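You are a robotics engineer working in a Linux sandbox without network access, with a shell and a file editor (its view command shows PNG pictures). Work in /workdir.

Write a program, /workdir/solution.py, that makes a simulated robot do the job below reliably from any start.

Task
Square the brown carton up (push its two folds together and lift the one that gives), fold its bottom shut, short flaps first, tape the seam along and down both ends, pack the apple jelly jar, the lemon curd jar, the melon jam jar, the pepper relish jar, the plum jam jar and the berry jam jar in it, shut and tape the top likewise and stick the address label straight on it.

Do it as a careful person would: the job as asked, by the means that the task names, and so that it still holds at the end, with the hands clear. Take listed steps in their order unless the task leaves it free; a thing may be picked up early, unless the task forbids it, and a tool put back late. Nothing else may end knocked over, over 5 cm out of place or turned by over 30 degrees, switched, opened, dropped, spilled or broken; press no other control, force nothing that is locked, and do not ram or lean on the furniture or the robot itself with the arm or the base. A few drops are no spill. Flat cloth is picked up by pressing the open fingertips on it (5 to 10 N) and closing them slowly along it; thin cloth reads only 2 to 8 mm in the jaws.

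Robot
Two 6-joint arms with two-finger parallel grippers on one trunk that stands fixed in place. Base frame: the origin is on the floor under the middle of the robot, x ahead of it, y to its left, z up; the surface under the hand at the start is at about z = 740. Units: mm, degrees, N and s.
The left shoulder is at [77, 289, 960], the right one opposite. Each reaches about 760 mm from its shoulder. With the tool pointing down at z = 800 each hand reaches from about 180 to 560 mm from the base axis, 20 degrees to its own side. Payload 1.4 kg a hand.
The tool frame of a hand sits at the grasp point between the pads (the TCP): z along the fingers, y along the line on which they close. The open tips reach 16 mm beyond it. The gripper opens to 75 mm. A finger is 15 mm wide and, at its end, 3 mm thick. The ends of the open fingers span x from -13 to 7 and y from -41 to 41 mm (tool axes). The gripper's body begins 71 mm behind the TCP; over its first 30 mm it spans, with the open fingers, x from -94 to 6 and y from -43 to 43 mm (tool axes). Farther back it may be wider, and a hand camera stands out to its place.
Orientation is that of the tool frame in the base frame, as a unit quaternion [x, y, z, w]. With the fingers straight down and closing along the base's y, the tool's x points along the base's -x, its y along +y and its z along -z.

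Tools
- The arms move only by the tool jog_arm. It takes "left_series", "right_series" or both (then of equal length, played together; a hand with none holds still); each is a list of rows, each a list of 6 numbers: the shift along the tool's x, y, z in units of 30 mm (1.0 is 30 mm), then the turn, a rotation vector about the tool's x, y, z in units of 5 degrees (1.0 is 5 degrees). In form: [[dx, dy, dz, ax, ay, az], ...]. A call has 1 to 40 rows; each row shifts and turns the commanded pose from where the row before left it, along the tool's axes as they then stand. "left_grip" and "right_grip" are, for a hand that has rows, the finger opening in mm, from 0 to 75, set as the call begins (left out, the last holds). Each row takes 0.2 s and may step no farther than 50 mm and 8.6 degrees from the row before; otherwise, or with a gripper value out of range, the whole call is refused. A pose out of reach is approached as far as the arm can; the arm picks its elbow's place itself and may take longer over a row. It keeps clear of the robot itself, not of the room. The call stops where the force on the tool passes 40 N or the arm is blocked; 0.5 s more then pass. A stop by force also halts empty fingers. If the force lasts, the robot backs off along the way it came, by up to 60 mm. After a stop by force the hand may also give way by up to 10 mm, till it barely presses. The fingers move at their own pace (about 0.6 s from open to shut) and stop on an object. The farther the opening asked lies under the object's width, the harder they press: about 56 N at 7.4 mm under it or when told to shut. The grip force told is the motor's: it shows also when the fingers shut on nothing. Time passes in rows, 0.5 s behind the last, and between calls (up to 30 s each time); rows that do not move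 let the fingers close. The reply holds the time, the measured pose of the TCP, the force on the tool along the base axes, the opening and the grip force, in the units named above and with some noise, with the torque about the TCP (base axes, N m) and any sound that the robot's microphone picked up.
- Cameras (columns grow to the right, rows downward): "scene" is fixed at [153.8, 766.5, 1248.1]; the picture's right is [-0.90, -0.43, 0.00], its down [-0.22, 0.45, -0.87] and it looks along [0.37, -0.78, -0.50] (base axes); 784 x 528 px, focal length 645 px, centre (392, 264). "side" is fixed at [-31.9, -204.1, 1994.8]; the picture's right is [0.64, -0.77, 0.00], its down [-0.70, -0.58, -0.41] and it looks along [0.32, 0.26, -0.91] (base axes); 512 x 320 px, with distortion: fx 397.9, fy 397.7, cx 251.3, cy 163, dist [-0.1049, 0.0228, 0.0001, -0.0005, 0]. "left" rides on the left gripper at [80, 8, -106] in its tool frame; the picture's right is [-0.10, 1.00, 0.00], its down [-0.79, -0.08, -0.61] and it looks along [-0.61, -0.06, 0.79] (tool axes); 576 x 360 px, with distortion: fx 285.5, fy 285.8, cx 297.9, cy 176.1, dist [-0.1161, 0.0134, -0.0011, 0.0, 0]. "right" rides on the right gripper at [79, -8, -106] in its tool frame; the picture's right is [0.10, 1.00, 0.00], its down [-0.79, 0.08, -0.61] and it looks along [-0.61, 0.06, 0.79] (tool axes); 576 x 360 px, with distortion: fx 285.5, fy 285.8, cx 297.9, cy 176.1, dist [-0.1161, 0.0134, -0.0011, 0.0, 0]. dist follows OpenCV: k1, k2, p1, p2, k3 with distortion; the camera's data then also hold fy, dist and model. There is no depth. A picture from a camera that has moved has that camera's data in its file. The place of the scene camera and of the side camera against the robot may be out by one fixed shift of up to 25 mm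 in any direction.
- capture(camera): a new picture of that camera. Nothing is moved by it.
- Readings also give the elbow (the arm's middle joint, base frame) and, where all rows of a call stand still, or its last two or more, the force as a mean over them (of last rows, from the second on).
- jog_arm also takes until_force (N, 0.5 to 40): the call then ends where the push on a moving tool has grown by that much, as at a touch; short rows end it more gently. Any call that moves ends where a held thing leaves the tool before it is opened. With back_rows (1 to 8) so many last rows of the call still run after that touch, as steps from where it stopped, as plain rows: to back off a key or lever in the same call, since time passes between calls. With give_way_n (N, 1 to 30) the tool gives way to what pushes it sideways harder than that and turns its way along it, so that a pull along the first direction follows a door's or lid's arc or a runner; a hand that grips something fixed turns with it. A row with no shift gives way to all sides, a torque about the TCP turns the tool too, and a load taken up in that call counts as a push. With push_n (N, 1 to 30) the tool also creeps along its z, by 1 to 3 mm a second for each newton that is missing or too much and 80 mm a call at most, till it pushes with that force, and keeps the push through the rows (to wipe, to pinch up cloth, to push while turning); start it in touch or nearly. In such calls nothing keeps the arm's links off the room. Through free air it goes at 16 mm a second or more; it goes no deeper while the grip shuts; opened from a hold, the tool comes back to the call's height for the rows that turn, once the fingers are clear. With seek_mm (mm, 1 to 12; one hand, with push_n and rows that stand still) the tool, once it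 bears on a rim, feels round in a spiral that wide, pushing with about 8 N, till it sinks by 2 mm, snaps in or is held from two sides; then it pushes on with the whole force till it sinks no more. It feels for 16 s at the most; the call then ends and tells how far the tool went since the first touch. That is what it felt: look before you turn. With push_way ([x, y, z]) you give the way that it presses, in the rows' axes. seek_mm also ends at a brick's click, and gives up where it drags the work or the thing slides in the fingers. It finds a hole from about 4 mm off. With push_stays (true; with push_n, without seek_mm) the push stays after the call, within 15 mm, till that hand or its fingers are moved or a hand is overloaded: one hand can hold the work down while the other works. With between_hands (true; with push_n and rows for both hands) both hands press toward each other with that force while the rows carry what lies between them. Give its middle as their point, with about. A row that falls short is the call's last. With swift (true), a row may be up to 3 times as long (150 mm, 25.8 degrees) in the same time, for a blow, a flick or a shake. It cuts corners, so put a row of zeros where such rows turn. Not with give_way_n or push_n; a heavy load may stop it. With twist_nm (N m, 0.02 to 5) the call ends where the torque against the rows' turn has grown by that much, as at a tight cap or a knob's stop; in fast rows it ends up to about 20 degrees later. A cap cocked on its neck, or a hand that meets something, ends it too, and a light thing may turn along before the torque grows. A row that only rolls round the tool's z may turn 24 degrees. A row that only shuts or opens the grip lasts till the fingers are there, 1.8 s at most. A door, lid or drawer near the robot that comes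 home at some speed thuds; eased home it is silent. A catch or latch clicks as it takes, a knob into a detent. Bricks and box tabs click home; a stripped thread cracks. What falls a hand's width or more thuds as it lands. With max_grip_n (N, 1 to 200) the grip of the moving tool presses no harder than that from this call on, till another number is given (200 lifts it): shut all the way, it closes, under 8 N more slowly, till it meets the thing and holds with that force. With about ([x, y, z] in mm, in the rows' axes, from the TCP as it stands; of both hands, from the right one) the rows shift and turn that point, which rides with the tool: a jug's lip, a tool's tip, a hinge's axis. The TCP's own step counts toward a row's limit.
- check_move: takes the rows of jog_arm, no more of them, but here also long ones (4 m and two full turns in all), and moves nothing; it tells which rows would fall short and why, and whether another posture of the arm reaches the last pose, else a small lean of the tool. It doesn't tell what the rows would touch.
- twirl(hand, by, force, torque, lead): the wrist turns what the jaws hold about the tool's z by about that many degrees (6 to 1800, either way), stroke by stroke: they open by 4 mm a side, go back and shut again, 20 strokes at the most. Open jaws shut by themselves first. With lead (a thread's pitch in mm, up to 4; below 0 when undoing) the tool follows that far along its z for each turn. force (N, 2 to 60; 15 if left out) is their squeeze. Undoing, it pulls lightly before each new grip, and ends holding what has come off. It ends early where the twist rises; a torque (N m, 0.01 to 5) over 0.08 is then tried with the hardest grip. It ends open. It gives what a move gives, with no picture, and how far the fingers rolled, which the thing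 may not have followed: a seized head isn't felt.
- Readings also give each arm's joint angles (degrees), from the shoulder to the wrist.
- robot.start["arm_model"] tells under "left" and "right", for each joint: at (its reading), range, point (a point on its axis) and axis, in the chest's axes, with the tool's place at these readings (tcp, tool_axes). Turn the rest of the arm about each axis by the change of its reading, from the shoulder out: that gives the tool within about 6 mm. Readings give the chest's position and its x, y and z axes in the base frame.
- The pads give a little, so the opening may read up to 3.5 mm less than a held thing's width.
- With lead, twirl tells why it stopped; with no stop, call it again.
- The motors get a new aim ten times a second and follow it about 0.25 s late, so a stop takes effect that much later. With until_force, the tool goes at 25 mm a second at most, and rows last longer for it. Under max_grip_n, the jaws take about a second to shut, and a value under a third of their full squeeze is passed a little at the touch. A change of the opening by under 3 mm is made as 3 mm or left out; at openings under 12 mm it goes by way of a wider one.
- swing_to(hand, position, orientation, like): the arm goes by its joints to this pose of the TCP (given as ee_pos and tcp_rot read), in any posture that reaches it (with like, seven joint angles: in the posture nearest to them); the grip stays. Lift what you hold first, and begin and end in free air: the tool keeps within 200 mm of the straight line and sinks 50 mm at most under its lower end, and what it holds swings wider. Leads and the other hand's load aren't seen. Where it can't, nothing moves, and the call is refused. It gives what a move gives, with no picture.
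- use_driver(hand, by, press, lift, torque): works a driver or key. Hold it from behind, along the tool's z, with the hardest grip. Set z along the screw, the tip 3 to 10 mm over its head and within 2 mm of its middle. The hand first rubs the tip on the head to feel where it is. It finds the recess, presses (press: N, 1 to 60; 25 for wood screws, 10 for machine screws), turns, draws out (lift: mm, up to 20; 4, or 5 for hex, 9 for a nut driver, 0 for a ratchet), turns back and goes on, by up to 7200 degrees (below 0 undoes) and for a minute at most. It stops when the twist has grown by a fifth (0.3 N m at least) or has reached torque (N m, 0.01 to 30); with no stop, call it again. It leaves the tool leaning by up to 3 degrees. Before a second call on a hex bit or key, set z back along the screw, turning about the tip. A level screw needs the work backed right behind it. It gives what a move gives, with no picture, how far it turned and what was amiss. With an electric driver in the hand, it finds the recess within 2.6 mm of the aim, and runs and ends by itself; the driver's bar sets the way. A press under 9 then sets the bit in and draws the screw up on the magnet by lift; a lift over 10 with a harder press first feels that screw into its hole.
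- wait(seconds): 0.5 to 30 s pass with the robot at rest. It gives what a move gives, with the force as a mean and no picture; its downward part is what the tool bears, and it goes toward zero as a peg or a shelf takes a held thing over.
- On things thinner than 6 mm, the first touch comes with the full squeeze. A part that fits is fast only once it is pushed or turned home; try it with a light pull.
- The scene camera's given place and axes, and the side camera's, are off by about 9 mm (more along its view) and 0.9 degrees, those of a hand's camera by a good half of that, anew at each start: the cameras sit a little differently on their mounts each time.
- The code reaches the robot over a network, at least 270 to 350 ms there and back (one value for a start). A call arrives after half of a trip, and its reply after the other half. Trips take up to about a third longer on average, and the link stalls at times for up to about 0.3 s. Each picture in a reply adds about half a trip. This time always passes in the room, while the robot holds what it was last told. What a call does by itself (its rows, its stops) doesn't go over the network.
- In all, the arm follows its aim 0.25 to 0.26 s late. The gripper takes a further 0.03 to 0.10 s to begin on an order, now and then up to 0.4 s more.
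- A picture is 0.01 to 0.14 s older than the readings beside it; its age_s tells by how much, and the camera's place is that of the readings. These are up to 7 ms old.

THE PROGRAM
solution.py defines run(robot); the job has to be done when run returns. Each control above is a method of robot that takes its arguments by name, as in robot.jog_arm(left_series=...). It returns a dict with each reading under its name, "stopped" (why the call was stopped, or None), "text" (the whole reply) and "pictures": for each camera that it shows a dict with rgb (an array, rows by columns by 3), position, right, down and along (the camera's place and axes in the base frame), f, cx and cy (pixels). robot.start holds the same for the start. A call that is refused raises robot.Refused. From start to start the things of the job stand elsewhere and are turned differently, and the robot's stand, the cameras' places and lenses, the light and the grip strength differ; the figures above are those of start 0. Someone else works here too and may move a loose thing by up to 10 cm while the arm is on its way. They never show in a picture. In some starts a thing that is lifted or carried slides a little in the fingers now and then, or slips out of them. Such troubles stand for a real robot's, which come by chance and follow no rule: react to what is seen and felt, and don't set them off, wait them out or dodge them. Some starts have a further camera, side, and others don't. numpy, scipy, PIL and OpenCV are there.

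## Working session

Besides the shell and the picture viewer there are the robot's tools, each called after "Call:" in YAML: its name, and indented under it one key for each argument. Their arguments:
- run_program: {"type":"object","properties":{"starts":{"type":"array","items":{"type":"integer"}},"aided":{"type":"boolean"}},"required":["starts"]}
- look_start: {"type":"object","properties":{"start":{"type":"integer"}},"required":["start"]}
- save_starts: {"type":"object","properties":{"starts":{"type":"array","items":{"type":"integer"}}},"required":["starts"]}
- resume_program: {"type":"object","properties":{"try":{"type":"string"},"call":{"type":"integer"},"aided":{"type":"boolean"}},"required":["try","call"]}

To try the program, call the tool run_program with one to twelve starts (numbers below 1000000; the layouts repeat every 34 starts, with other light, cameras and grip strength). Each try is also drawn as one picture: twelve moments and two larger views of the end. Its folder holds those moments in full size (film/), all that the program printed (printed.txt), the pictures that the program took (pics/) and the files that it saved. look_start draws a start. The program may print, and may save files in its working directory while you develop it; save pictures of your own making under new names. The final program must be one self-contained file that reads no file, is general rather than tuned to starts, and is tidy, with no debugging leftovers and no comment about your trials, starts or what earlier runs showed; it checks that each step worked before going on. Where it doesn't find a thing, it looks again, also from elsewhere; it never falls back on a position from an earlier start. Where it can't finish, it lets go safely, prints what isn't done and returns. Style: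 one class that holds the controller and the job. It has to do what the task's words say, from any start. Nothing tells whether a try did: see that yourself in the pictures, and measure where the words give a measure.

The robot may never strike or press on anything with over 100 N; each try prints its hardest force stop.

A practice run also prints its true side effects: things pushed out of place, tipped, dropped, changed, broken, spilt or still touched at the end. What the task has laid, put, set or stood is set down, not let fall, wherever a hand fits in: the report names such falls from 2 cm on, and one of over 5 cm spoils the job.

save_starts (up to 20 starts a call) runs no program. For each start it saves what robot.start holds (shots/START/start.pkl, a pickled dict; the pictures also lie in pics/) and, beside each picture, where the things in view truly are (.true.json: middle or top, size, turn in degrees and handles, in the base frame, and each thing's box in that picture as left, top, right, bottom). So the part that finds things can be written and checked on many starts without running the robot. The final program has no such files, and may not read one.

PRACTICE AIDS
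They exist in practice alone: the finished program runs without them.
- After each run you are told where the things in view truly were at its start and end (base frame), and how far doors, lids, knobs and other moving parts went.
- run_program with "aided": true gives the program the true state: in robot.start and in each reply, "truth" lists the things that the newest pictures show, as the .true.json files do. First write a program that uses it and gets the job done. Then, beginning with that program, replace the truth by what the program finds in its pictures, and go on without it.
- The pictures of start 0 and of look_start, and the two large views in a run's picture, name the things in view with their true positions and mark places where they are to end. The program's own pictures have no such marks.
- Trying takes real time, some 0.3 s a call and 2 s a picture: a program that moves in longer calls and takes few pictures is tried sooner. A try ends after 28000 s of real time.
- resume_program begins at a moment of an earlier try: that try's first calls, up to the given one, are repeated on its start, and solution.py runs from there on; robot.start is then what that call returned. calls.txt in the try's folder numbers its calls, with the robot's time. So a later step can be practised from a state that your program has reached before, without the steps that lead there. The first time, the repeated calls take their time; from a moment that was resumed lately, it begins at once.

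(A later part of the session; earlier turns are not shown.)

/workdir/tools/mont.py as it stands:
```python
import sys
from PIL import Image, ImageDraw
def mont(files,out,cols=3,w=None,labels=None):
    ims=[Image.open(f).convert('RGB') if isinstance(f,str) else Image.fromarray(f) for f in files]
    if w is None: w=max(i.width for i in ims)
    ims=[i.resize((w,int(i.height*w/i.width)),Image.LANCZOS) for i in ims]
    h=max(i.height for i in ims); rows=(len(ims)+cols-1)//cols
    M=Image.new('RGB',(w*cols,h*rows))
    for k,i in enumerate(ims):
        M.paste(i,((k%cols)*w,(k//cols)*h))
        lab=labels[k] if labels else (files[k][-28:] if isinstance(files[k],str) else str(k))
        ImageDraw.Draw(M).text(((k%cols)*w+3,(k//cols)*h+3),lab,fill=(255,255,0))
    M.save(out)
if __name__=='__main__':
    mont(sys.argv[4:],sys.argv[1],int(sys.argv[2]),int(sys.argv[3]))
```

View /workdir/tmp/m.png

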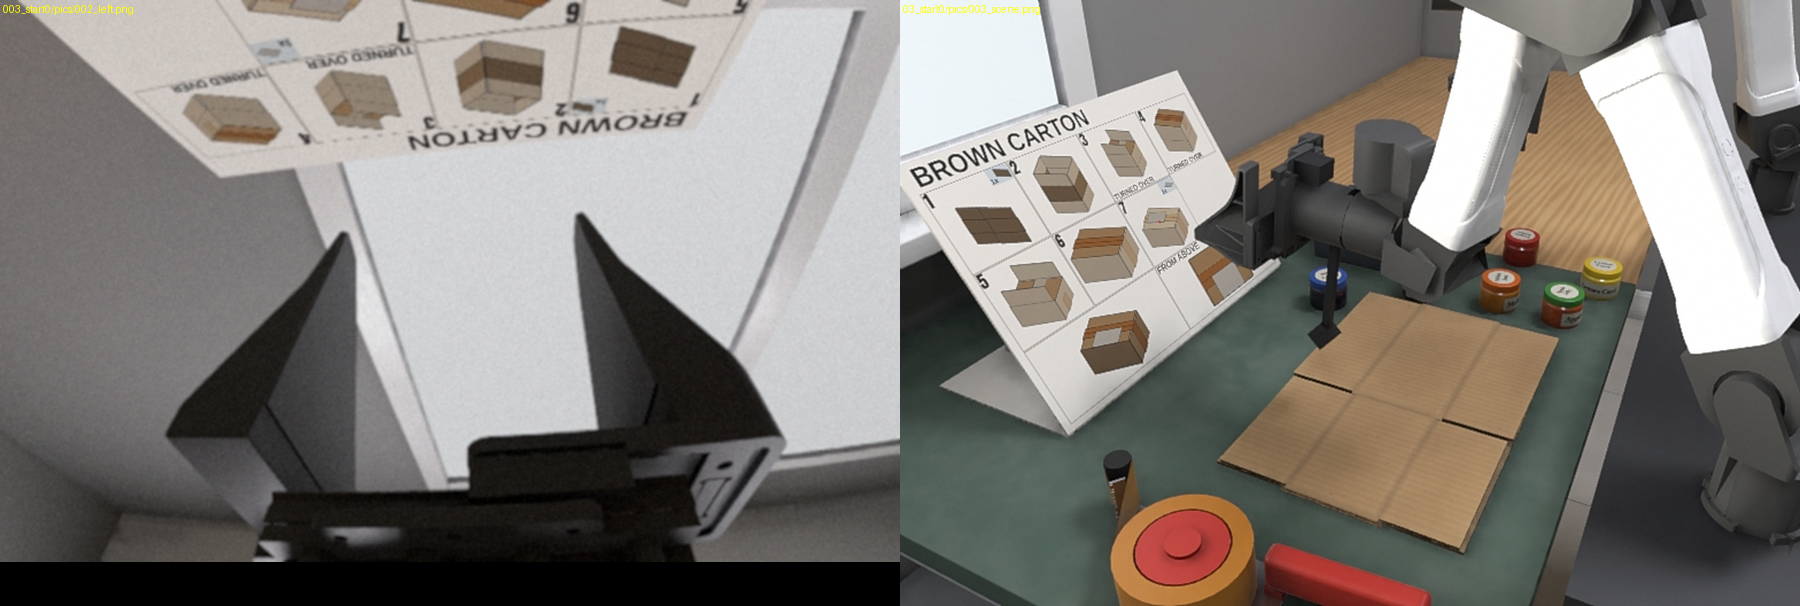

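```bash
cd /workdir; python3 - <<'E'
import pickle, numpy as np
from scipy.spatial.transform import Rotation as Rot
np.set_printoptions(precision=3,suppress=True)
for s in (0,5,12):
  d=pickle.load(open(f'shots/{s}/start.pkl','rb'))
  print(s,d['chest position'],d['chest axes'], d['left_ee_pos'], d['right_ee_pos'])
  for h in ('left','right'):
    m=d['arm_model'][h]
    idx=[0,1,3,4,5,6]
    P=np.array(m['point'])[idx]; A=np.array(m['axis'])[idx]; at=np.array(m['at'])[idx]
    tcp=np.array(m['tcp']); R=np.array(m['tool_axes']).T
    q=np.array([0,0,90,0,90,0.])
    for i in range(6):
        r=Rot.from_rotvec(A[i]/np.linalg.norm(A[i])*np.radians(q[i]-at[i])).as_matrix()
        for j in range(i+1,6):
            P[j]=P[i]+r@(P[j]-P[i]); A[j]=r@A[j]
        tcp=P[i]+r@(tcp-P[i]); R=r@R
    if s==0: print(h);print(np.c_[P,A]);print(tcp);print(R)
    else: print(h,tcp,P[0])
for s in range(34):
  d=pickle.load(open(f'shots/{s}/start.pkl','rb'))
  p=d['pictures']
  print(s,d['chest position'],np.round(d['left_ee_pos']),np.round(d['right_ee_pos']),p['scene']['position'].round(),p['scene']['f'],p['scene']['rgb'].shape[:2],'dist' in p['scene'],p['side']['position'].round() if 'side' in p else None,p['side']['f'],p['left']['f'],p['left']['rgb'].shape[:2])
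E
```

```text
0 [0.1, -0.0, 960.1] [[1.0, 0.0, 0.0], [0.0, 1.0, 0.0], [0.0, 0.0, 1.0]] [318.1, 96.2, 979.0] [355.4, -168.4, 955.0]
left
[[ 60.    300.    -40.9     0.      0.     -1.   ]
 [ 79.969 299.997  -0.      0.      1.      0.   ]
 [ 79.984 299.979 264.017   0.      1.      0.   ]
 [325.042 299.927 323.994   0.      1.      0.   ]
 [399.019 299.972 363.5    -0.      0.      1.   ]
 [434.346 299.956 323.952  -1.      0.     -0.   ]]
[565.376 299.936 280.022]
[[ 0.  0.  1.]
 [-0.  1. -0.]
 [-1. -0.  0.]]
right
[[  60.    -300.     -40.9      0.       0.       1.   ]
 [  80.038 -299.966    0.      -0.       1.       0.   ]
 [  79.999 -299.973  264.026   -0.       1.       0.   ]
 [ 324.937 -299.97   324.035   -0.       1.       0.   ]
 [ 398.982 -300.014  363.582    0.       0.      -1.   ]
 [ 434.24  -299.988  324.093    1.       0.       0.   ]]
[ 565.268 -299.921  280.06 ]
[[ 0. -0.  1.]
 [-0.  1.  0.]
 [-1. -0.  0.]]
5 [0.1, 0.0, 959.9] [[1.0, 0.0004, 0.0], [-0.0004, 1.0, 0.0], [0.0, 0.0, 1.0]] [330.4, 217.8, 954.0] [273.5, -443.2, 985.4]
left [565.302 299.963 279.929] [ 60.  300.  -40.9]
right [ 565.363 -300.009  279.992] [  60.  -300.   -40.9]
12 [-0.1, 0.1, 960.1] [[1.0, 0.0, 0.0], [0.0, 1.0, 0.0], [0.0, 0.0, 1.0]] [266.8, 43.2, 995.9] [339.4, -200.3, 954.9]
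left [565.272 300.009 279.898] [ 60.  300.  -40.9]
right [ 565.393 -299.955  280.084] [  60.  -300.   -40.9]
0 [0.1, -0.0, 960.1] [318.  96. 979.] [ 355. -168.  955.] [ 154.  766. 1248.] 644.6 (528, 784) False [ -32. -204. 1995.] 397.9 285.5 (360, 576)
1 [-0.1, -0.1, 960.0] [318.  95. 956.] [ 304. -133.  955.] [  80.  831. 1172.] 663.9 (528, 784) False [ 117.  -70. 1706.] 322.9 285.5 (360, 576)
2 [-0.0, -0.1, 959.8] [294. 162. 993.] [ 303. -136.  990.] [ 160.  821. 1130.] 680.9 (528, 784) False [ 375.  121. 1706.] 307.7 285.5 (360, 576)
3 [-0.2, 0.1, 959.9] [301. 139. 954.] [ 274. -450. 1011.] [ 108. 1161. 1390.] 725.3 (528, 784) False [ 192.  394. 2143.] 397.9 285.5 (360, 576)
4 [0.1, 0.1, 960.0] [256.  98. 999.] [ 300. -142. 1005.] [ 266.  837. 1223.] 663.9 (528, 784) False [ 378.  328. 1708.] 328.8 285.5 (360, 576)
5 [0.1, 0.0, 959.9] [330. 218. 954.] [ 274. -443.  985.] [ 503.  856. 1185.] 609.5 (528, 784) False [ 400.  307. 1762.] 312.7 285.5 (360, 576)
6 [-0.1, 0.0, 960.1] [269.  51. 956.] [ 321. -228.  992.] [ 593.  750. 1169.] 692.1 (528, 784) False [ 354.   37. 1722.] 330.0 285.5 (360, 576)
7 [0.1, -0.0, 959.9] [314. 107. 955.] [ 293. -157. 1000.] [ 274.  881. 1144.] 725.3 (528, 784) False [ 232.  104. 1778.] 371.1 285.5 (360, 576)
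8 [0.3, -0.0, 960.0] [294. 158. 979.] [ 343. -500.  956.] [  82.  791. 1158.] 725.3 (528, 784) False [ 273. -328. 1818.] 386.3 285.5 (360, 576)
9 [0.0, -0.1, 959.9] [355. 170. 955.] [ 306. -130.  955.] [ -18.  770. 1133.] 620.6 (528, 784) False [ 401.  353. 1751.] 376.8 285.5 (360, 576)
10 [-0.0, 0.2, 960.1] [263.  78. 988.] [ 303. -254.  997.] [  243. -1130.  1120.] 725.3 (528, 784) False [ 284.  192. 1697.] 299.2 285.5 (360, 576)
11 [0.1, -0.0, 960.1] [323.  86. 955.] [ 312. -241. 1013.] [  19. 1095. 1170.] 725.3 (528, 784) False [ 538.   15. 1774.] 274.0 285.5 (360, 576)
12 [-0.1, 0.1, 960.1] [267.  43. 996.] [ 339. -200.  955.] [ 128.  667. 1236.] 643.5 (528, 784) False [ 505.   98. 1717.] 279.7 285.5 (360, 576)
13 [-0.0, 0.1, 960.0] [356. 174. 955.] [ 306. -133.  955.] [ 255.  856. 1118.] 674.7 (528, 784) False [ 406.  373. 1682.] 308.9 285.5 (360, 576)
14 [0.1, -0.0, 960.0] [ 255.   93. 1020.] [ 291. -162. 1022.] [ 248. -712. 1053.] 675.4 (528, 784) False [ 412.  130. 1738.] 257.1 285.5 (360, 576)
15 [0.0, -0.2, 960.1] [272.  19. 957.] [ 324. -226.  981.] [ 493.  760. 1204.] 692.7 (528, 784) False [ 293.  200. 1711.] 362.5 285.5 (360, 576)
16 [0.0, 0.2, 959.9] [ 299.  152. 1002.] [ 302. -140. 1020.] [  110. -1144.  1104.] 725.3 (528, 784) False [ 255.  177. 1781.] 357.0 285.5 (360, 576)
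17 [-0.1, -0.2, 960.1] [309. 125. 955.] [ 338. -507.  956.] [   6.  755. 1262.] 725.3 (528, 784) False [ 283.  270. 1827.] 355.7 285.5 (360, 576)
18 [-0.1, -0.2, 960.1] [ 251.  104. 1015.] [ 358. -166.  955.] [ 440.  748. 1184.] 637.3 (528, 784) False [ 444.  149. 1706.] 310.9 285.5 (360, 576)
19 [0.1, 0.1, 960.0] [316. 102. 956.] [ 262. -460.  977.] [ 230. 1221. 1253.] 725.3 (528, 784) False [ 139.  216. 2179.] 397.9 285.5 (360, 576)
20 [0.2, 0.1, 960.1] [273.   9. 957.] [ 323. -226.  955.] [ 245.  645. 1235.] 664.5 (528, 784) False [ 560.  154. 1675.] 288.2 285.5 (360, 576)
21 [-0.0, 0.1, 960.1] [284. 178. 990.] [320. -95. 955.] [ 155.  862. 1241.] 663.9 (528, 784) False [ 367.  260. 2074.] 397.9 285.5 (360, 576)
22 [-0.1, -0.1, 959.9] [ 305.  131. 1003.] [ 321. -526.  956.] [ 103.  735. 1270.] 631.1 (528, 784) False [ 126.  163. 2158.] 397.9 285.5 (360, 576)
23 [-0.1, 0.2, 960.2] [301. 143. 975.] [ 308. -124.  955.] [ 188.  808. 1246.] 725.3 (528, 784) False [ 276.  182. 1724.] 397.9 285.5 (360, 576)
24 [0.1, 0.1, 960.0] [ 251.  106. 1016.] [ 306. -133.  976.] [ 199.  787. 1234.] 640.0 (528, 784) False [ 388.  292. 1700.] 308.1 285.5 (360, 576)
25 [-0.1, -0.0, 959.8] [317.  97. 956.] [ 293. -158. 1025.] [  32.  759. 1182.] 630.9 (528, 784) False [ 542.  235. 2120.] 397.9 285.5 (360, 576)
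26 [-0.0, -0.2, 960.0] [320.  89. 956.] [ 346. -190.  955.] [ 283.  753. 1076.] 687.2 (528, 784) False [ 264.  118. 1685.] 397.9 285.5 (360, 576)
27 [0.1, 0.1, 960.0] [319. 100. 955.] [ 289. -165. 1000.] [-207. 1002. 1176.] 725.3 (528, 784) False [ 780.   75. 1679.] 397.9 285.5 (360, 576)
28 [-0.1, -0.1, 960.1] [325.  87. 955.] [ 287. -168. 1018.] [   8.  688. 1081.] 671.1 (528, 784) False [ 166.  105. 2034.] 397.9 285.5 (360, 576)
29 [-0.1, 0.1, 960.1] [313. 112. 955.] [ 305. -136.  955.] [ 391.  815. 1128.] 661.1 (528, 784) False [ 364.  217. 1675.] 328.8 285.5 (360, 576)
30 [0.2, 0.0, 960.1] [267.  49. 996.] [ 300. -145.  996.] [ 198.  805. 1044.] 659.3 (528, 784) False [ 308. -194. 1748.] 286.8 285.5 (360, 576)
31 [0.1, 0.1, 960.0] [270.  45. 955.] [ 347. -189.  955.] [ 242. 1123. 1273.] 725.3 (528, 784) False [ 714. -133. 1746.] 301.8 285.5 (360, 576)
32 [0.1, 0.1, 959.9] [271.  32. 956.] [ 297. -259.  992.] [ 281.  723. 1193.] 718.6 (528, 784) False [ 477.   56. 1712.] 305.4 285.5 (360, 576)
33 [0.1, -0.0, 959.9] [322.  80. 956.] [ 325. -228.  985.] [  80. 1103. 1091.] 725.3 (528, 784) False [ 114.  172. 2019.] 397.9 285.5 (360, 576)
```

```bash
cd /workdir; cat > lib.py <<'E'
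import numpy as np, time, json, pickle
from scipy.spatial.transform import Rotation as Rot
np.set_printoptions(precision=1,suppress=True,linewidth=200)
def unit(v):
    v=np.array(v,float); return v/np.linalg.norm(v)
def frame(z, y=None, x=None):
    z=unit(z)
    if y is None: y=np.cross(z,x)
    y=np.array(y,float); y=unit(y-z*(y@z))
    return np.column_stack([np.cross(y,z),y,z])
def rot(axis,deg): return Rot.from_rotvec(unit(axis)*np.radians(deg)).as_matrix()
def rx(d):
    c,s=np.cos(np.radians(d)),np.sin(np.radians(d)); return np.array([[1,0,0],[0,c,-s],[0,s,c]])
def ry(d):
    c,s=np.cos(np.radians(d)),np.sin(np.radians(d)); return np.array([[c,0,s],[0,1,0],[-s,0,c]])
def rz(d):
    c,s=np.cos(np.radians(d)),np.sin(np.radians(d)); return np.array([[c,-s,0],[s,c,0],[0,0,1]])
DOWN=np.diag([-1.,1,-1])
SIDE={'left':1,'right':-1}
R0=np.array([[0,0,1.],[0,1,0],[-1,0,0]])
LO=np.array([-148,-88,2,-88,2,-118.]); HI=np.array([173,118,175,88,178,118.])
FORE=np.hypot(245,60); FA=np.degrees(np.arctan2(60,245))
def fk(h,q,all=False):
    s=SIDE[h]; b=np.array([60,300*s,960.])
    R1=rz(-s*q[0]); p2=b+R1@[20,0,0]
    R2=R1@ry(q[1]); p3=p2+R2@[0,0,264]
    R3=R2@ry(q[2]-90); p4=p3+R3@[245,0,60]
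    R4=R3@ry(q[3]); w=p4+R4@[74,0,0]
    R5=R4@rz(s*(q[4]-90)); R6=R5@rx(-s*q[5])@R0
    p=w+R6@[44,0,166.3]
    if all: return p,R6,[p2,p3,p4,w],[R1,R2,R3,R4,R5]
    return p,R6
def ik(h,p,R):
    """joint angles and margin (deg) to the nearest limit; margin<0 when out of reach"""
    s=SIDE[h]; w=np.array(p,float)-R@[44,0,166.3]-[60,300*s,960]
    a=np.degrees(np.arctan2(w[1],w[0])); R1=rz(a); z=R1.T@R[:,2]
    yaw=np.degrees(np.arcsin(np.clip(z[1],-1,1))); ph=np.degrees(np.arctan2(-z[2],z[0]))
    if ph<-120: ph+=360
    r=np.hypot(w[0],w[1])-20-74*np.cos(np.radians(ph)); zz=w[2]+74*np.sin(np.radians(ph))
    d=np.hypot(r,zz); short=d-(264+FORE)
    d=np.clip(d,20,264+FORE-1e-6)
    q2=np.degrees(np.arctan2(r,zz)-np.arccos(np.clip((264**2+d*d-FORE**2)/(2*264*d),-1,1)))
    el=180-np.degrees(np.arccos(np.clip((264**2+FORE**2-d*d)/(2*264*FORE),-1,1)))
    q3=el+FA
    q4=ph-q2-(q3-90)
    M=(R1@ry(ph)@rz(yaw)).T@R@R0.T
    q6=-s*np.degrees(np.arctan2(M[2,1],M[1,1]))
    q=np.array([-s*a,q2,q3,q4,90+s*yaw,q6])
    m=min((q-LO).min(),(HI-q).min(),(el-10)/2 if short<0 else -5-short)
    return q,m
def Rq(q): return Rot.from_quat(q).as_matrix()
def rv(R): return np.degrees(Rot.from_matrix(R).as_rotvec())
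E
python3 - <<'E'
import sys; sys.path.insert(0,'/workdir')
from lib import *
d=pickle.load(open('shots/5/start.pkl','rb'))
for h in SIDE:
    q=np.delete(d[h+'_joint angles'],2); p,R=fk(h,q); print(q,p,d[h+'_ee_pos'],rv(R@Rq(d[h+'_tcp_rot']).T)); print(ik(h,p,R))
rng=np.random.default_rng(0)
for h in SIDE:
  for i in range(5):
    q=np.array([0,40,90,0,90,0])+rng.uniform(-50,50,6); p,R=fk(h,q); print(q,ik(h,p,R))
print(fk('left',[17.3, 32.8, 134.6, -79.8, 105.8, -0.3]))
# reach map for tool down
for h in ['left']:
  for tilt in (0,20,45,70,90):
    for z in (750,850,950,1050):
        ok=[r for r in range(100,900,10) if ik(h,[60+r,300,z],ry(-tilt)@DOWN)[1]>0]
        print(tilt,z,(ok[0],ok[-1]) if ok else None)
E
```

```text
[14.9 11.7 97.5 70.6 90.4 14.7] [330.8 217.6 954.1] [330.4, 217.8, 954.0] [-0.  -0.1  0. ]
(array([14.9, 11.7, 97.5, 70.6, 90.4, 14.7]), np.float64(17.400000000000006))
[-28.9   5.5  97.7  77.4  90.6 -28.3] [ 273.4 -443.6  985.6] [273.5, -443.2, 985.4] [-0.  0. -0.]
(array([-28.9,   5.5,  97.7,  77.4,  90.6, -28.3]), np.float64(10.599999999999994))
[ 13.7  17.   44.1 -48.3 121.3  41.3] (array([ 13.7,  17. ,  44.1, -48.3, 121.3,  41.3]), np.float64(10.168283640914154))
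[ 10.7  62.9  94.4  43.5 121.6 -49.7] (array([ 10.7,  62.9,  94.4,  43.5, 121.6, -49.7]), np.float64(35.300857017375534))
[ 35.7  -6.6 113.  -32.4 126.3   4.1] (array([ 35.7,  -6.6, 113. , -32.4, 126.3,   4.1]), np.float64(44.602379765601576))
[-20.   32.3  42.8 -37.6 107.1  14.7] (array([-20. ,  32.3,  42.8, -37.6, 107.1,  14.7]), np.float64(9.535591001377526))
[ 11.5  28.4 139.7  48.1 108.6  15. ] (array([ 11.5,  28.4, 139.7,  48.1, 108.6,  15. ]), np.float64(35.27900642107889))
[ 18.8  28.9  53.5  22.1  92.5 -19. ] (array([ 18.8,  28.9,  53.5,  22.1,  92.5, -19. ]), np.float64(14.87443269522494))
[ -1.4  78.9 133.4 -14.2  97.2 -17.8] (array([ -1.4,  78.9, 133.4, -14.2,  97.2, -17.8]), np.float64(39.05121656509996))
[ 9.4 23.8 79.2 39.  62.7 12.3] (array([ 9.4, 23.8, 79.2, 39. , 62.7, 12.3]), np.float64(27.700557470512436))
[-41.6  73.3 118.7 -26.1 127.6 -44.1] (array([-41.6,  73.3, 118.7, -26.1, 127.6, -44.1]), np.float64(44.735585234660206))
[-16.4   5.   85.   29.6  63.1 -44.8] (array([-16.4,   5. ,  85. ,  29.6,  63.1, -44.8]), np.float64(30.63657577656874))
(array([561. , 191.6, 921.7]), array([[ 0.,  0.,  1.],
       [-0.,  1., -0.],
       [-1., -0.,  0.]]))
0 750 (100, 480)
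0 850 (100, 470)
0 950 (100, 410)
0 1050 None
20 750 (140, 570)
20 850 (100, 550)
20 950 (100, 520)
20 1050 (110, 440)
45 750 (250, 670)
45 850 (140, 660)
45 950 (100, 630)
45 1050 (100, 580)
70 750 (420, 730)
70 850 (320, 740)
70 950 (200, 730)
70 1050 (150, 690)
90 750 (590, 740)
90 850 (530, 770)
90 950 (340, 770)
90 1050 (220, 750)
```

```bash
cd /workdir; cat >> lib.py <<'E'

def interp(a,b,step=25,turn=6):
    (p0,A),(p1,B)=a,b
    w=Rot.from_matrix(A.T@B).as_rotvec()
    n=max(1,int(np.ceil(max(np.linalg.norm(p1-p0)/step,np.degrees(np.linalg.norm(w))/turn))))
    return [(p0+(p1-p0)*k/n,A@Rot.from_rotvec(w*k/n).as_matrix()) for k in range(1,n+1)]
def rows_of(a,path):
    out=[]
    for b in path:
        out.append([float(v) for v in np.r_[a[1].T@(b[0]-a[0])/30,rv(a[1].T@b[1])/5]]); a=b
    return out
class Dev:
    def __init__(s,robot):
        s.robot=robot; s.r=robot.start
        if 'left_ee_pos' not in s.r: s.r=robot.wait(seconds=0.5)
        s.cmd={h:s.pose(h) for h in SIDE}
    def pose(s,h): return np.array(s.r[h+'_ee_pos']),Rq(s.r[h+'_tcp_rot'])
    def q(s,h): return np.delete(s.r[h+'_joint angles'],2)
    def F(s,h): return np.array(s.r[h+'_ft_force'])
    def show(s,tag,hs=SIDE):
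        for h in hs:
            p,R=s.pose(h)
            print(f"{tag} t={s.r['clock']} {h} p={p} d={p-s.cmd[h][0]} dR={rv(R@s.cmd[h][1].T)} F={s.F(h)} op={s.r[h+'_opening']} g={s.r[h+'_grasp_force']} q={s.q(h).round()}")
        ex=[l for l in s.r['text'].split('\n') if not any(l.startswith(k) for k in ('clock','left_','right_','chest','left joints','right joints'))]
        if ex or s.r['stopped']: print('   !!',s.r['stopped'],ex)
    def play(s,paths,grip={},tag='',**kw):
        n=max(len(p) for p in paths.values())
        paths={h:list(p)+[p[-1] if len(p) else s.cmd[h]]*(n-len(p)) for h,p in paths.items()}
        for i in range(0,n,40):
            a=dict(kw)
            for h,p in paths.items():
                a[h+'_series']=rows_of(s.cmd[h],p[i:i+40])
                if h in grip: a[h+'_grip']=float(grip[h])
            s.r=s.robot.jog_arm(**a)
            for h,p in paths.items(): s.cmd[h]=p[i:i+40][-1]
            s.show(tag,paths)
            if s.r['stopped'] or 'out of reach' in s.r['text']:
                for h in paths: s.cmd[h]=s.pose(h)
                return False
        return True
    def line(s,h,*ws,step=30,turn=8):
        a=s.cmd[h]; out=[]
        for w in ws:
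            b=(np.array(w[0],float),a[1] if w[1] is None else w[1])
            out+=interp(a,b,step,turn); a=b
        return out
    def jline(s,h,p,R,step=35,turn=8):
        q0=ik(h,*s.cmd[h])[0]; q1,m=ik(h,np.array(p,float),R)
        if m<0: print('UNREACH',h,p,q1,m)
        n=1
        while True:
            P=[fk(h,q0+(q1-q0)*k/n) for k in range(1,n+1)]
            r=np.array(rows_of(s.cmd[h],P))
            if np.linalg.norm(r[:,:3],axis=1).max()*30<step and np.linalg.norm(r[:,3:],axis=1).max()*5<turn or n>200: return P
            n+=1
    def go(s,h,p,R=None,grip=None,step=30,turn=8,tag='go',**kw):
        return s.play({h:s.line(h,(p,R),step=step,turn=turn)},{} if grip is None else {h:grip},tag,**kw)
    def jgo(s,h,p,R,grip=None,tag='jgo',**kw):
        return s.play({h:s.jline(h,p,R)},{} if grip is None else {h:grip},tag,**kw)
    def grip(s,h,w,n=2,**kw): return s.play({h:[s.cmd[h]]*n},{h:w},'grip',**kw)
    def cap(s,*cs):
        T={}
        for c in cs:
            r=s.robot.capture(camera=c); s.pic=r['pictures'][c]
            for t in r.get('truth',[]): T[t['name']]=t
        s.T=T
        return T
    def carton(s):
        T=s.T
        for k,t in sorted(T.items()):
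            if 'carton' in k and 'leaflet' not in k:
                print('    ',k[13:] or 'root',t.get('centre',t.get('top')),*[f'{a}={t[a]}' for a in ('now','yaw','tilt','pivot','axis') if a in t])
E
cat > solution.py <<'E'
import sys; sys.path.insert(0,'/workdir')
from lib import *
def run(robot):
    d=Dev(robot)
    d.go('left',[400,300,950],DOWN)
    for i in range(3): d.play({'left':[d.cmd['left']]*2},tag='still')
    d.jgo('left',[540,170,960],ry(-35)@DOWN); print(d.cap('left').keys())
    d.jgo('left',[610,230,900],ry(-35)@DOWN); print(d.cap('left').keys())
    d.jgo('left',[610,120,900],ry(-35)@DOWN); print(d.cap('left').keys())
    d.jgo('left',[400,480,950],rz(20)@ry(20)@DOWN); T=d.cap('left','scene','side'); print([t for k,t in T.items() if 'carton' not in k and 'jar' not in k])
    d.jgo('left',[400,480,900],rz(0)@ry(0)@DOWN); T=d.cap('left'); print([t for k,t in T.items() if 'carton' not in k and 'jar' not in k])
    d.jgo('left',[470,480,850],rz(0)@ry(20)@DOWN); T=d.cap('left'); print([t for k,t in T.items() if 'carton' not in k and 'jar' not in k])
    d.jgo('left',[480,400,830],rz(70)@ry(0)@DOWN); T=d.cap('left'); print([t for k,t in T.items() if 'carton' not in k and 'jar' not in k])
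    d.jgo('left',[500,400,830],rz(80)@ry(-25)@DOWN); T=d.cap('left','scene'); print([t for k,t in T.items() if 'carton' not in k and 'jar' not in k])
E
```

```text
(no output)
```

Call:
run_program:
  starts: [0]
  aided: true

```text
start 0: the program ran to its end; ended at 29 s after 23 calls; force stops 0; side effects: none; picture: runs/004_start0/film.png
truly, at the start (base frame, mm): brown carton middle [380.0, 230.0, 742.0], turned -90.0 degrees; apple jelly jar middle [265.0, -85.0, 761.0], turned -99.0 degrees; brown carton inside top [335.0, 230.0, 818.0], turned -90.0 degrees; lemon curd jar middle [234.0, -181.0, 761.0], turned -174.0 degrees; melon jam jar middle [347.0, -85.0, 761.0], turned -81.0 degrees; pepper relish jar middle [356.0, -225.0, 761.0], turned -9.0 degrees; plum jam jar middle [450.0, -66.0, 761.0], turned -143.0 degrees; berry jam jar middle [552.0, 11.0, 761.0], turned 52.0 degrees; address label middle [550.0, -160.0, 815.0], turned -90.0 degrees; brown carton back bottom flap middle [291.0, 80.0, 751.0], turned to 0.0 degrees (shut 90.0, open 0.0); brown carton back wall middle [380.0, 80.0, 751.0], turned to 178.0 degrees (shut 90.0, open 0.0); brown carton right bottom flap middle [295.0, 50.0, 744.0], turned to -0.0 degrees (shut 90.0, open 0.0); brown carton right wall middle [380.0, 50.0, 744.0], turned to 2.0 degrees (shut 90.0, open 0.0); brown carton front bottom flap middle [291.0, 230.0, 742.0], turned to 0.0 degrees (shut 90.0, open 0.0); brown carton back top flap middle [469.0, 80.0, 751.0], turned to 0.0 degrees (shut 90.0, open 0.0); brown carton left bottom flap middle [295.0, 260.0, 748.0], turned to 0.0 degrees (shut 90.0, open 0.0)
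truly, at the end (base frame, mm): brown carton middle [380.0, 230.0, 742.0], turned -90.0 degrees; apple jelly jar middle [265.0, -85.0, 761.0], turned -99.0 degrees; brown carton inside top [335.0, 230.0, 818.0], turned -90.0 degrees; lemon curd jar middle [234.0, -181.0, 761.0], turned -174.0 degrees; melon jam jar middle [347.0, -85.0, 761.0], turned -81.0 degrees; pepper relish jar middle [356.0, -225.0, 761.0], turned -9.0 degrees; plum jam jar middle [450.0, -66.0, 761.0], turned -143.0 degrees; berry jam jar middle [552.0, 11.0, 761.0], turned 52.0 degrees; address label middle [550.0, -160.0, 815.0], turned -90.0 degrees; red tape gun middle [404.0, 452.0, 769.0], turned 5.0 degrees; brown carton left top flap middle [465.0, 260.0, 748.0], turned to 0.0 degrees (shut 90.0, open 0.0); brown carton front top flap middle [469.0, 230.0, 742.0], turned to 0.0 degrees (shut 90.0, open 0.0); brown carton left wall middle [380.0, 260.0, 748.0], turned to 2.0 degrees (shut 90.0, open 0.0); brown carton left bottom flap middle [295.0, 260.0, 748.0], turned to 0.0 degrees (shut 90.0, open 0.0); brown carton front bottom flap middle [291.0, 230.0, 742.0], turned to 0.0 degrees (shut 90.0, open 0.0); label feeder middle [576.0, -160.0, 777.0], turned -90.0 degrees
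truly, parts that move: brown carton back bottom flap turns from 90 (shut) to 0 (open) degrees: 0 at the start, 0 to 0 on the way, 0 at the end; brown carton back wall turns from 90 (shut) to 0 (open) degrees: 178 at the start, 178 to 178 on the way, 178 at the end; brown carton right bottom flap turns from 90 (shut) to 0 (open) degrees: -0 at the start, -0 to -0 on the way, -0 at the end; brown carton right wall turns from 90 (shut) to 0 (open) degrees: 2 at the start, 2 to 2 on the way, 2 at the end; brown carton front bottom flap turns from 90 (shut) to 0 (open) degrees: 0 at the start, 0 to 0 on the way, 0 at the end; brown carton back top flap turns from 90 (shut) to 0 (open) degrees: 0 at the start, 0 to 0 on the way, 0 at the end; brown carton left bottom flap turns from 90 (shut) to 0 (open) degrees: 0 at the start, 0 to 0 on the way, 0 at the end; brown carton left wall turns from 90 (shut) to 0 (open) degrees: 2 at the start, 2 to 2 on the way, 2 at the end
ize': [76.0, 114.0, 0.0], 'yaw': -90.0, 'tilt': 0, 'foot_top_z': [814.0, 816.0]}, {'name': 'red tape gun', 'centre': [404.0, 452.0, 769.0], 'size': [307.0, 125.0, 58.0], 'yaw': 5.0, 'tilt': 0, 'foot_top_z': [740.0, 798.0], 'handles': [[312.0, 427.0, 769.0]]}, {'name': 'label feeder', 'centre': [576.0, -160.0, 777.0], 'size': [120.0, 118.0, 75.0], 'yaw': -90.0, 'tilt': 0, 'foot_top_z': [740.0, 815.0]}]
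UNREACH left [470, 480, 850] [-19.5  79.4  13.8 105.7  96.6 -18.4] -41.28324273128055
jgo t=21.9 left p=[418.8 478.5 874.8] d=[-17.6  10.4  31.4] dR=[-2.3 -8.2 -0.4] F=[-7.1 -3.3 -1.4] op=74.9 g=0.0 q=[-23.  55.  51.  86.  93. -23.]
   !! None ['left hand out of reach, approached as far as the arm can: row 2 (row 2: joint 4 at its end (1 is at the shoulder); short by 12.0 mm and 4.0 degrees)']
[{'name': 'address label', 'centre': [550.0, -160.0, 815.0], 'size': [76.0, 114.0, 0.0], 'yaw': -90.0, 'tilt': 0, 'foot_top_z': [814.0, 816.0]}, {'name': 'red tape gun', 'centre': [404.0, 452.0, 769.0], 'size': [307.0, 125.0, 58.0], 'yaw': 5.0, 'tilt': 0, 'foot_top_z': [740.0, 798.0], 'handles': [[312.0, 427.0, 769.0]]}, {'name': 'label feeder', 'centre': [576.0, -160.0, 777.0], 'size': [120.0, 118.0, 75.0], 'yaw': -90.0, 'tilt': 0, 'foot_top_z': [740.0, 815.0]}]
jgo t=25.4 left p=[468.  403.2 822.4] d=[-12.    3.2  -7.6] dR=[ 0.1  4.  -2. ] F=[ 6.3  2.9 -0.6] op=74.9 g=0.0 q=[-18.  50.  70.  64.  92.  50.]
[{'name': 'address label', 'centre': [550.0, -160.0, 815.0], 'size': [76.0, 114.0, 0.0], 'yaw': -90.0, 'tilt': 0, 'foot_top_z': [814.0, 816.0]}, {'name': 'red tape gun', 'centre': [404.0, 452.0, 769.0], 'size': [307.0, 125.0, 58.0], 'yaw': 5.0, 'tilt': 0, 'foot_top_z': [740.0, 798.0], 'handles': [[312.0, 427.0, 769.0]]}, {'name': 'label feeder', 'centre': [576.0, -160.0, 777.0], 'size': [120.0, 118.0, 75.0], 'yaw': -90.0, 'tilt': 0, 'foot_top_z': [740.0, 815.0]}]
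jgo t=27.6 left p=[489.7 393.9 821.5] d=[-10.3  -6.1  -8.5] dR=[-2.3  4.4 -1.3] F=[ 5.5  1.3 -0.3] op=74.9 g=0.1 q=[ -9.  43.  81.  52. 112.  68.]
[{'name': 'address label', 'centre': [550.0, -160.0, 815.0], 'size': [76.0, 114.0, 0.0], 'yaw': -90.0, 'tilt': 0, 'foot_top_z': [814.0, 816.0]}, {'name': 'red tape gun', 'centre': [404.0, 452.0, 769.0], 'size': [307.0, 125.0, 58.0], 'yaw': 5.0, 'tilt': 0, 'foot_top_z': [740.0, 798.0], 'handles': [[312.0, 427.0, 769.0]]}, {'name': 'label feeder', 'centre': [576.0, -160.0, 777.0], 'size': [120.0, 118.0, 75.0], 'yaw': -90.0, 'tilt': 0, 'foot_top_z': [740.0, 815.0]}]
```

```bash
cd /workdir; cut -c1-200 runs/004_start0/printed.txt | head -16; python3 tools/mont.py tmp/m.png 2 900 $(ls runs/004_start0/pics/*left.png | tail -8)
```

```text
go t=2.5 left p=[392.2 297.2 952.9] d=[-7.8 -2.8  2.9] dR=[-0.1  0.9  1.4] F=[-4.6 -0.7 -2. ] op=74.9 g=0.0 q=[ 0. 24. 82. 75. 90.  2.]
still t=3.8 left p=[392.4 298.9 953. ] d=[-7.6 -1.1  3. ] dR=[-0.1  0.8  0.3] F=[-5.2 -0.7 -1.4] op=74.9 g=0.1 q=[ 0. 24. 82. 75. 90.  0.]
still t=5.1 left p=[392.5 298.9 953.1] d=[-7.5 -1.1  3.1] dR=[-0.1  0.8  0.3] F=[-5.6 -0.2 -1.2] op=74.9 g=0.0 q=[ 0. 24. 82. 75. 90.  0.]
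still t=6.3 left p=[392.7 298.9 953.1] d=[-7.3 -1.1  3.1] dR=[-0.1  0.8  0.3] F=[-5.7 -0.6 -1.6] op=74.9 g=0.0 q=[ 0. 24. 82. 75. 90.  0.]
jgo t=8.4 left p=[524.9 174.9 960. ] d=[-15.1   4.9   0. ] dR=[ 0.4  2.6 -1.3] F=[-5.3  1.3 -2.3] op=74.9 g=0.0 q=[17. 27. 78. 43. 98. 13.]
dict_keys(['brown carton', 'apple jelly jar', 'brown carton inside', 'lemon curd jar', 'melon jam jar', 'pepper relish jar', 'plum jam jar', 'berry jam jar', 'address label', 'brown carton front top f
jgo t=10.7 left p=[598.9 230.  901.7] d=[-11.1   0.    1.7] dR=[0.5 1.5 1.2] F=[-6.7  1.4 -1.5] op=74.9 g=0.1 q=[ 8. 42. 68. 37. 96.  8.]
dict_keys(['brown carton', 'apple jelly jar', 'brown carton inside', 'lemon curd jar', 'melon jam jar', 'pepper relish jar', 'plum jam jar', 'berry jam jar', 'address label', 'carton leaflet', 'brown 
jgo t=13.0 left p=[612.6 119.8 910.5] d=[ 2.6 -0.2 10.5] dR=[-0.8 -1.3 -1.3] F=[-9.7  2.3 -0.7] op=74.9 g=0.1 q=[ 20.  51.  51.  42. 100.  16.]
dict_keys(['brown carton', 'apple jelly jar', 'brown carton inside', 'lemon curd jar', 'melon jam jar', 'pepper relish jar', 'plum jam jar', 'berry jam jar', 'address label', 'carton leaflet', 'brown 
UNREACH left [400, 480, 950] [-26.3  67.6  13.8 118.5  92.1  -5.9] -30.517597989654178
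jgo t=16.4 left p=[520.3 386.6 907.4] d=[129.3 -88.9 -38.5] dR=[ 12.9 -22.1  -8.9] F=[-1.  -1.1 -0.4] op=74.9 g=0.1 q=[-9. 60. 31. 85. 96.  3.]
   !! None ['left hand out of reach, approached as far as the arm can: row 10 (row 10: joint 4 at its end (1 is at the shoulder); short by 18.0 mm and 3.0 degrees)']
[{'name': 'address label', 'centre': [550.0, -160.0, 815.0], 'size': [76.0, 114.0, 0.0], 'yaw': -90.0, 'tilt': 0, 'foot_top_z': [814.0, 816.0]}, {'name': 'red tape gun', 'centre': [404.0, 452.0, 769.0
jgo t=19.9 left p=[380.3 475.9 898.8] d=[-19.7  -4.1  -1.2] dR=[-1.7  6.5  1.4] F=[3.8 2.3 0.8] op=74.9 g=0.1 q=[-25.  38.  74.  75.  91. -24.]
[{'name': 'address label', 'centre': [550.0, -160.0, 815.0], 'size': [76.0, 114.0, 0.0], 'yaw': -90.0, 'tilt': 0, 'foot_top_z': [814.0, 816.0]}, {'name': 'red tape gun', 'centre': [404.0, 452.0, 769.0
```

View /workdir/tmp/m.png

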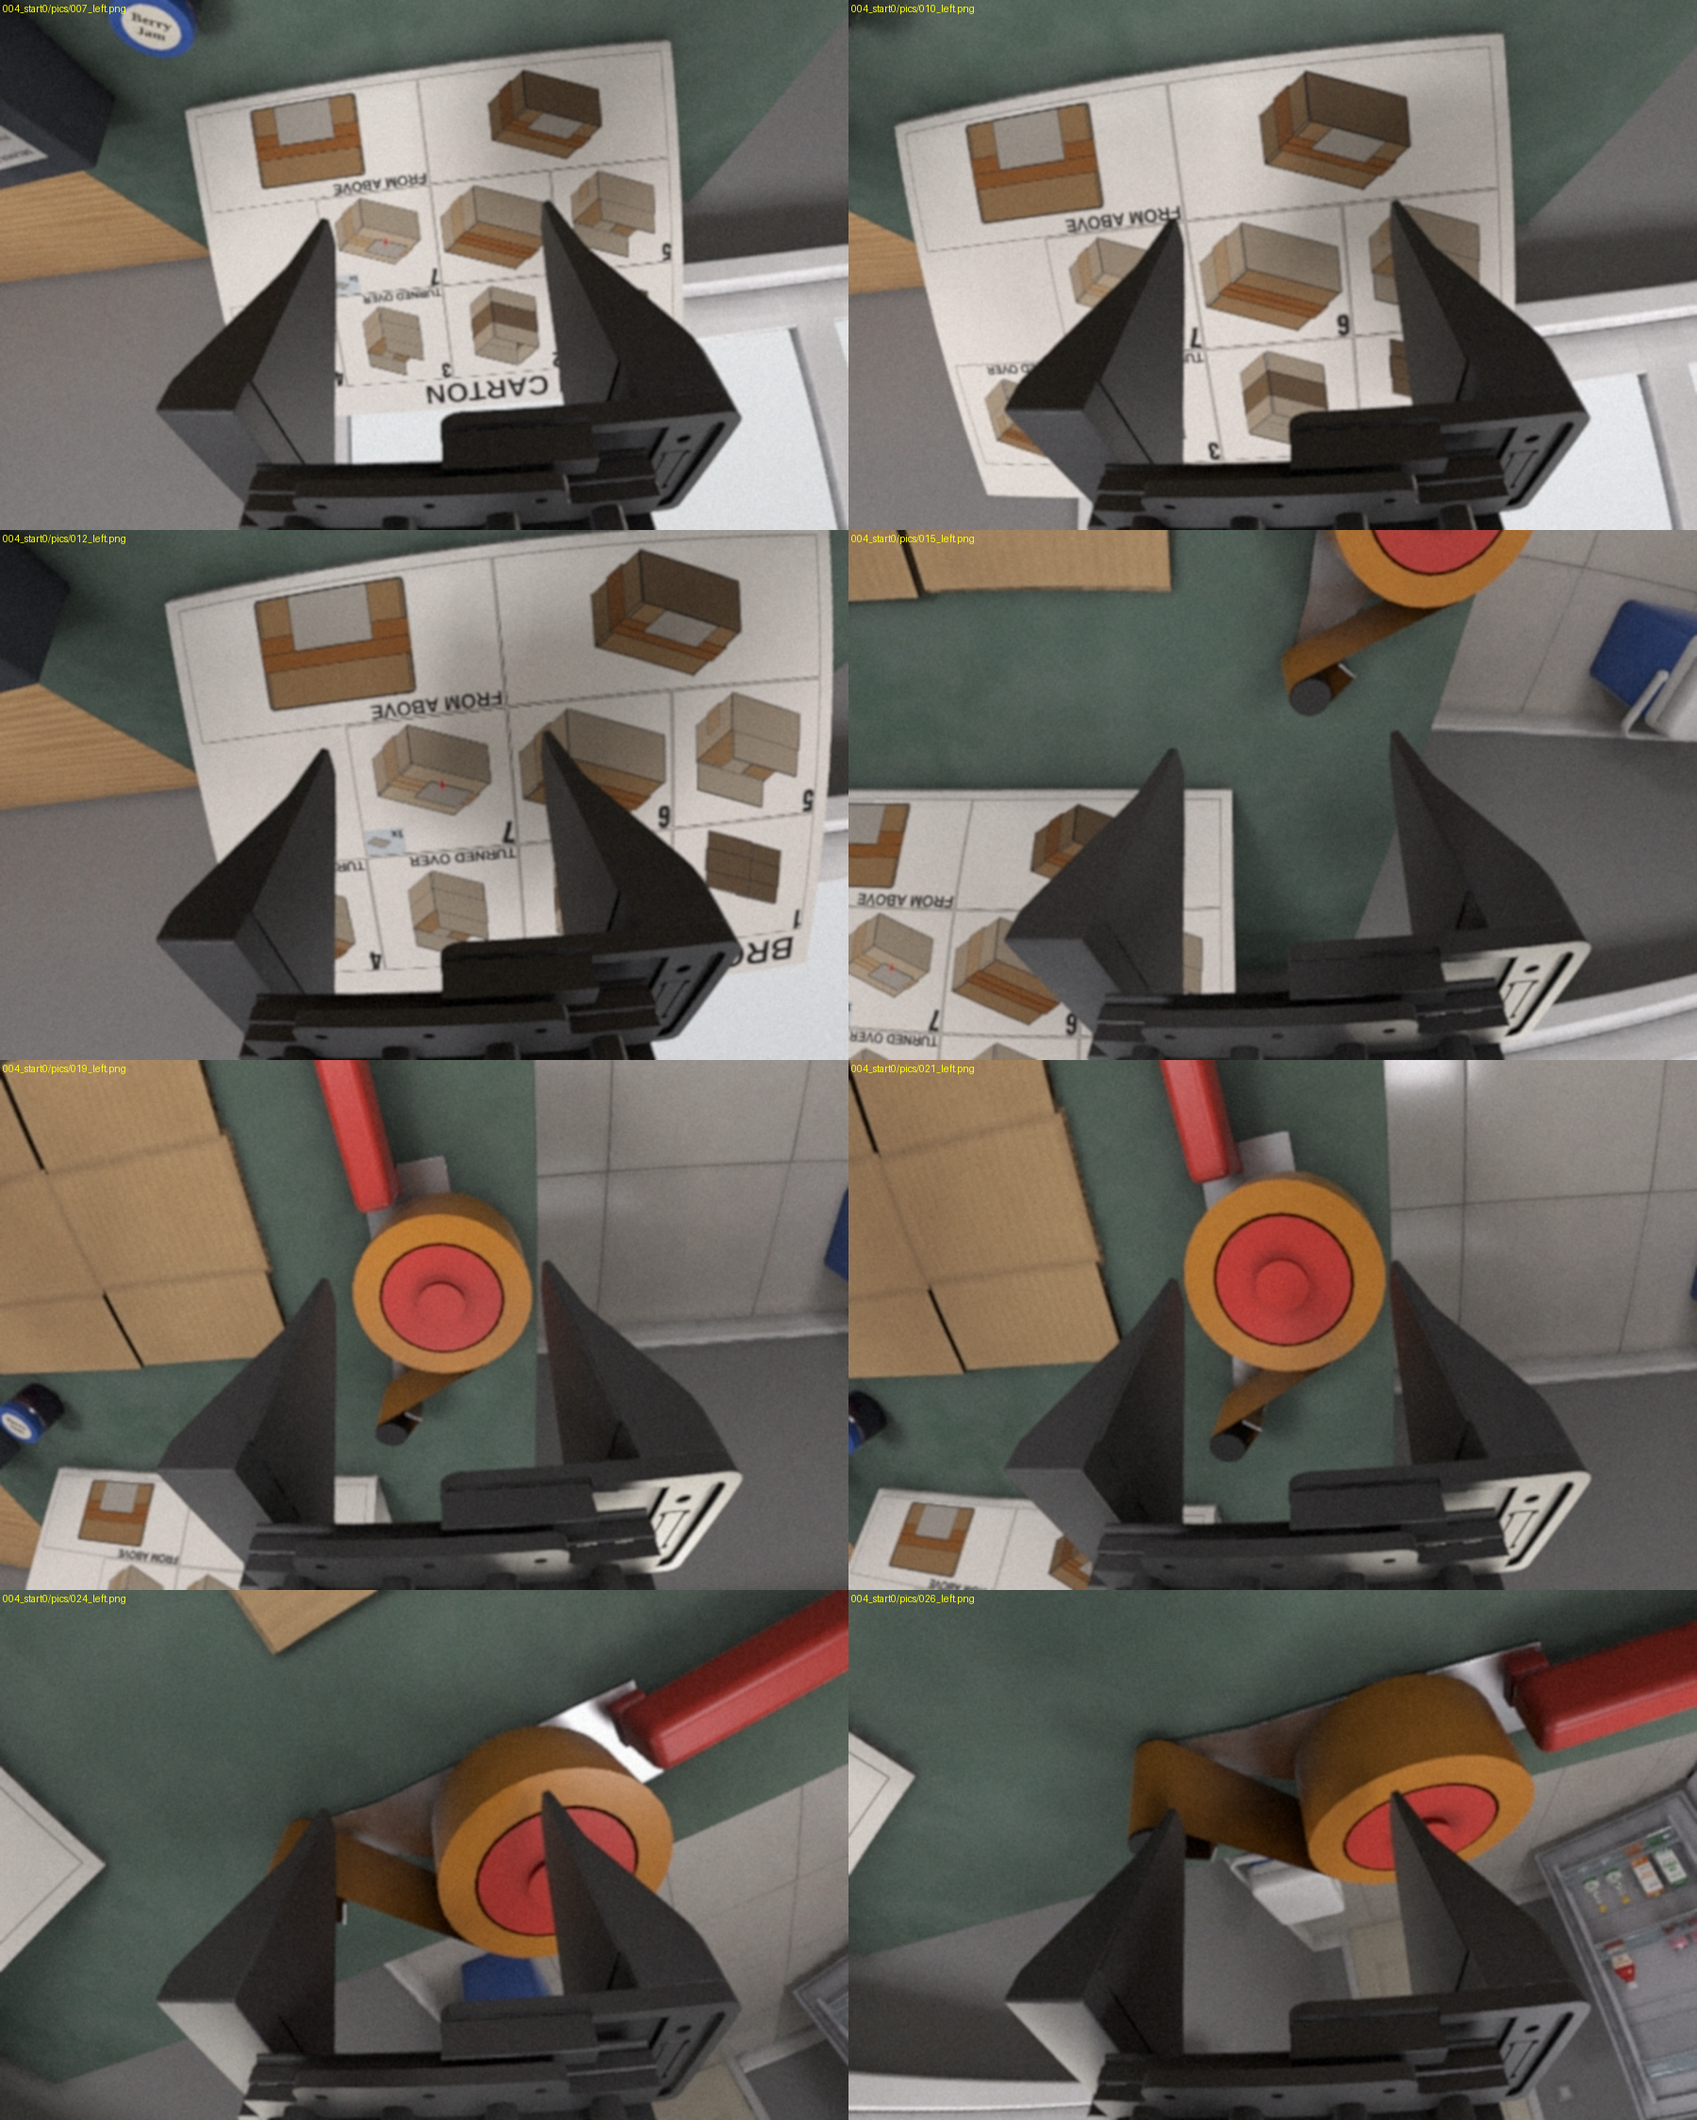

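```bash
cd /workdir
cat > solution.py <<'E'
import sys; sys.path.insert(0,'/workdir')
from lib import *
def run(robot):
    d=Dev(robot)
    rng=np.random.default_rng(1)
    log=[]
    T={t['name']:t for t in robot.start['truth']}
    c=np.array(T['brown carton inside']['top'])
    for h in ('left','right'):
        o='right' if h=='left' else 'left'
        d.jgo(o,[300,SIDE[o]*420,980],DOWN)
        n=0
        while n<14:
            tgt=np.array([c[0]+30,c[1]-100,745])+np.r_[rng.uniform(-60,60,2),0]
            az=np.degrees(np.arctan2(tgt[1]-300*SIDE[h],tgt[0]-60))
            R=rz(az+rng.uniform(-25,25))@ry(-rng.uniform(0,45))@DOWN@rz(rng.uniform(-80,80))
            cam=tgt-R@np.array([-0.45,0,0.89])*rng.uniform(280,400)
            p=cam-R@[80,0,-106]
            if ik(h,p,R)[1]<5 or p[2]<860 or cam[2]<860 or p[0]<200 or p[0]>560: continue
            n+=1
            d.jgo(h,p,R); d.play({h:[d.cmd[h]]*2},tag='still'); d.cap(h)
            log.append(dict(h=h,cmd=d.cmd[h],r={k:v for k,v in d.r.items() if k!='pictures'},pic=d.pic,T=d.T))
    pickle.dump(log,open('cal.pkl','wb'))
E
```

```text
(no output)
```

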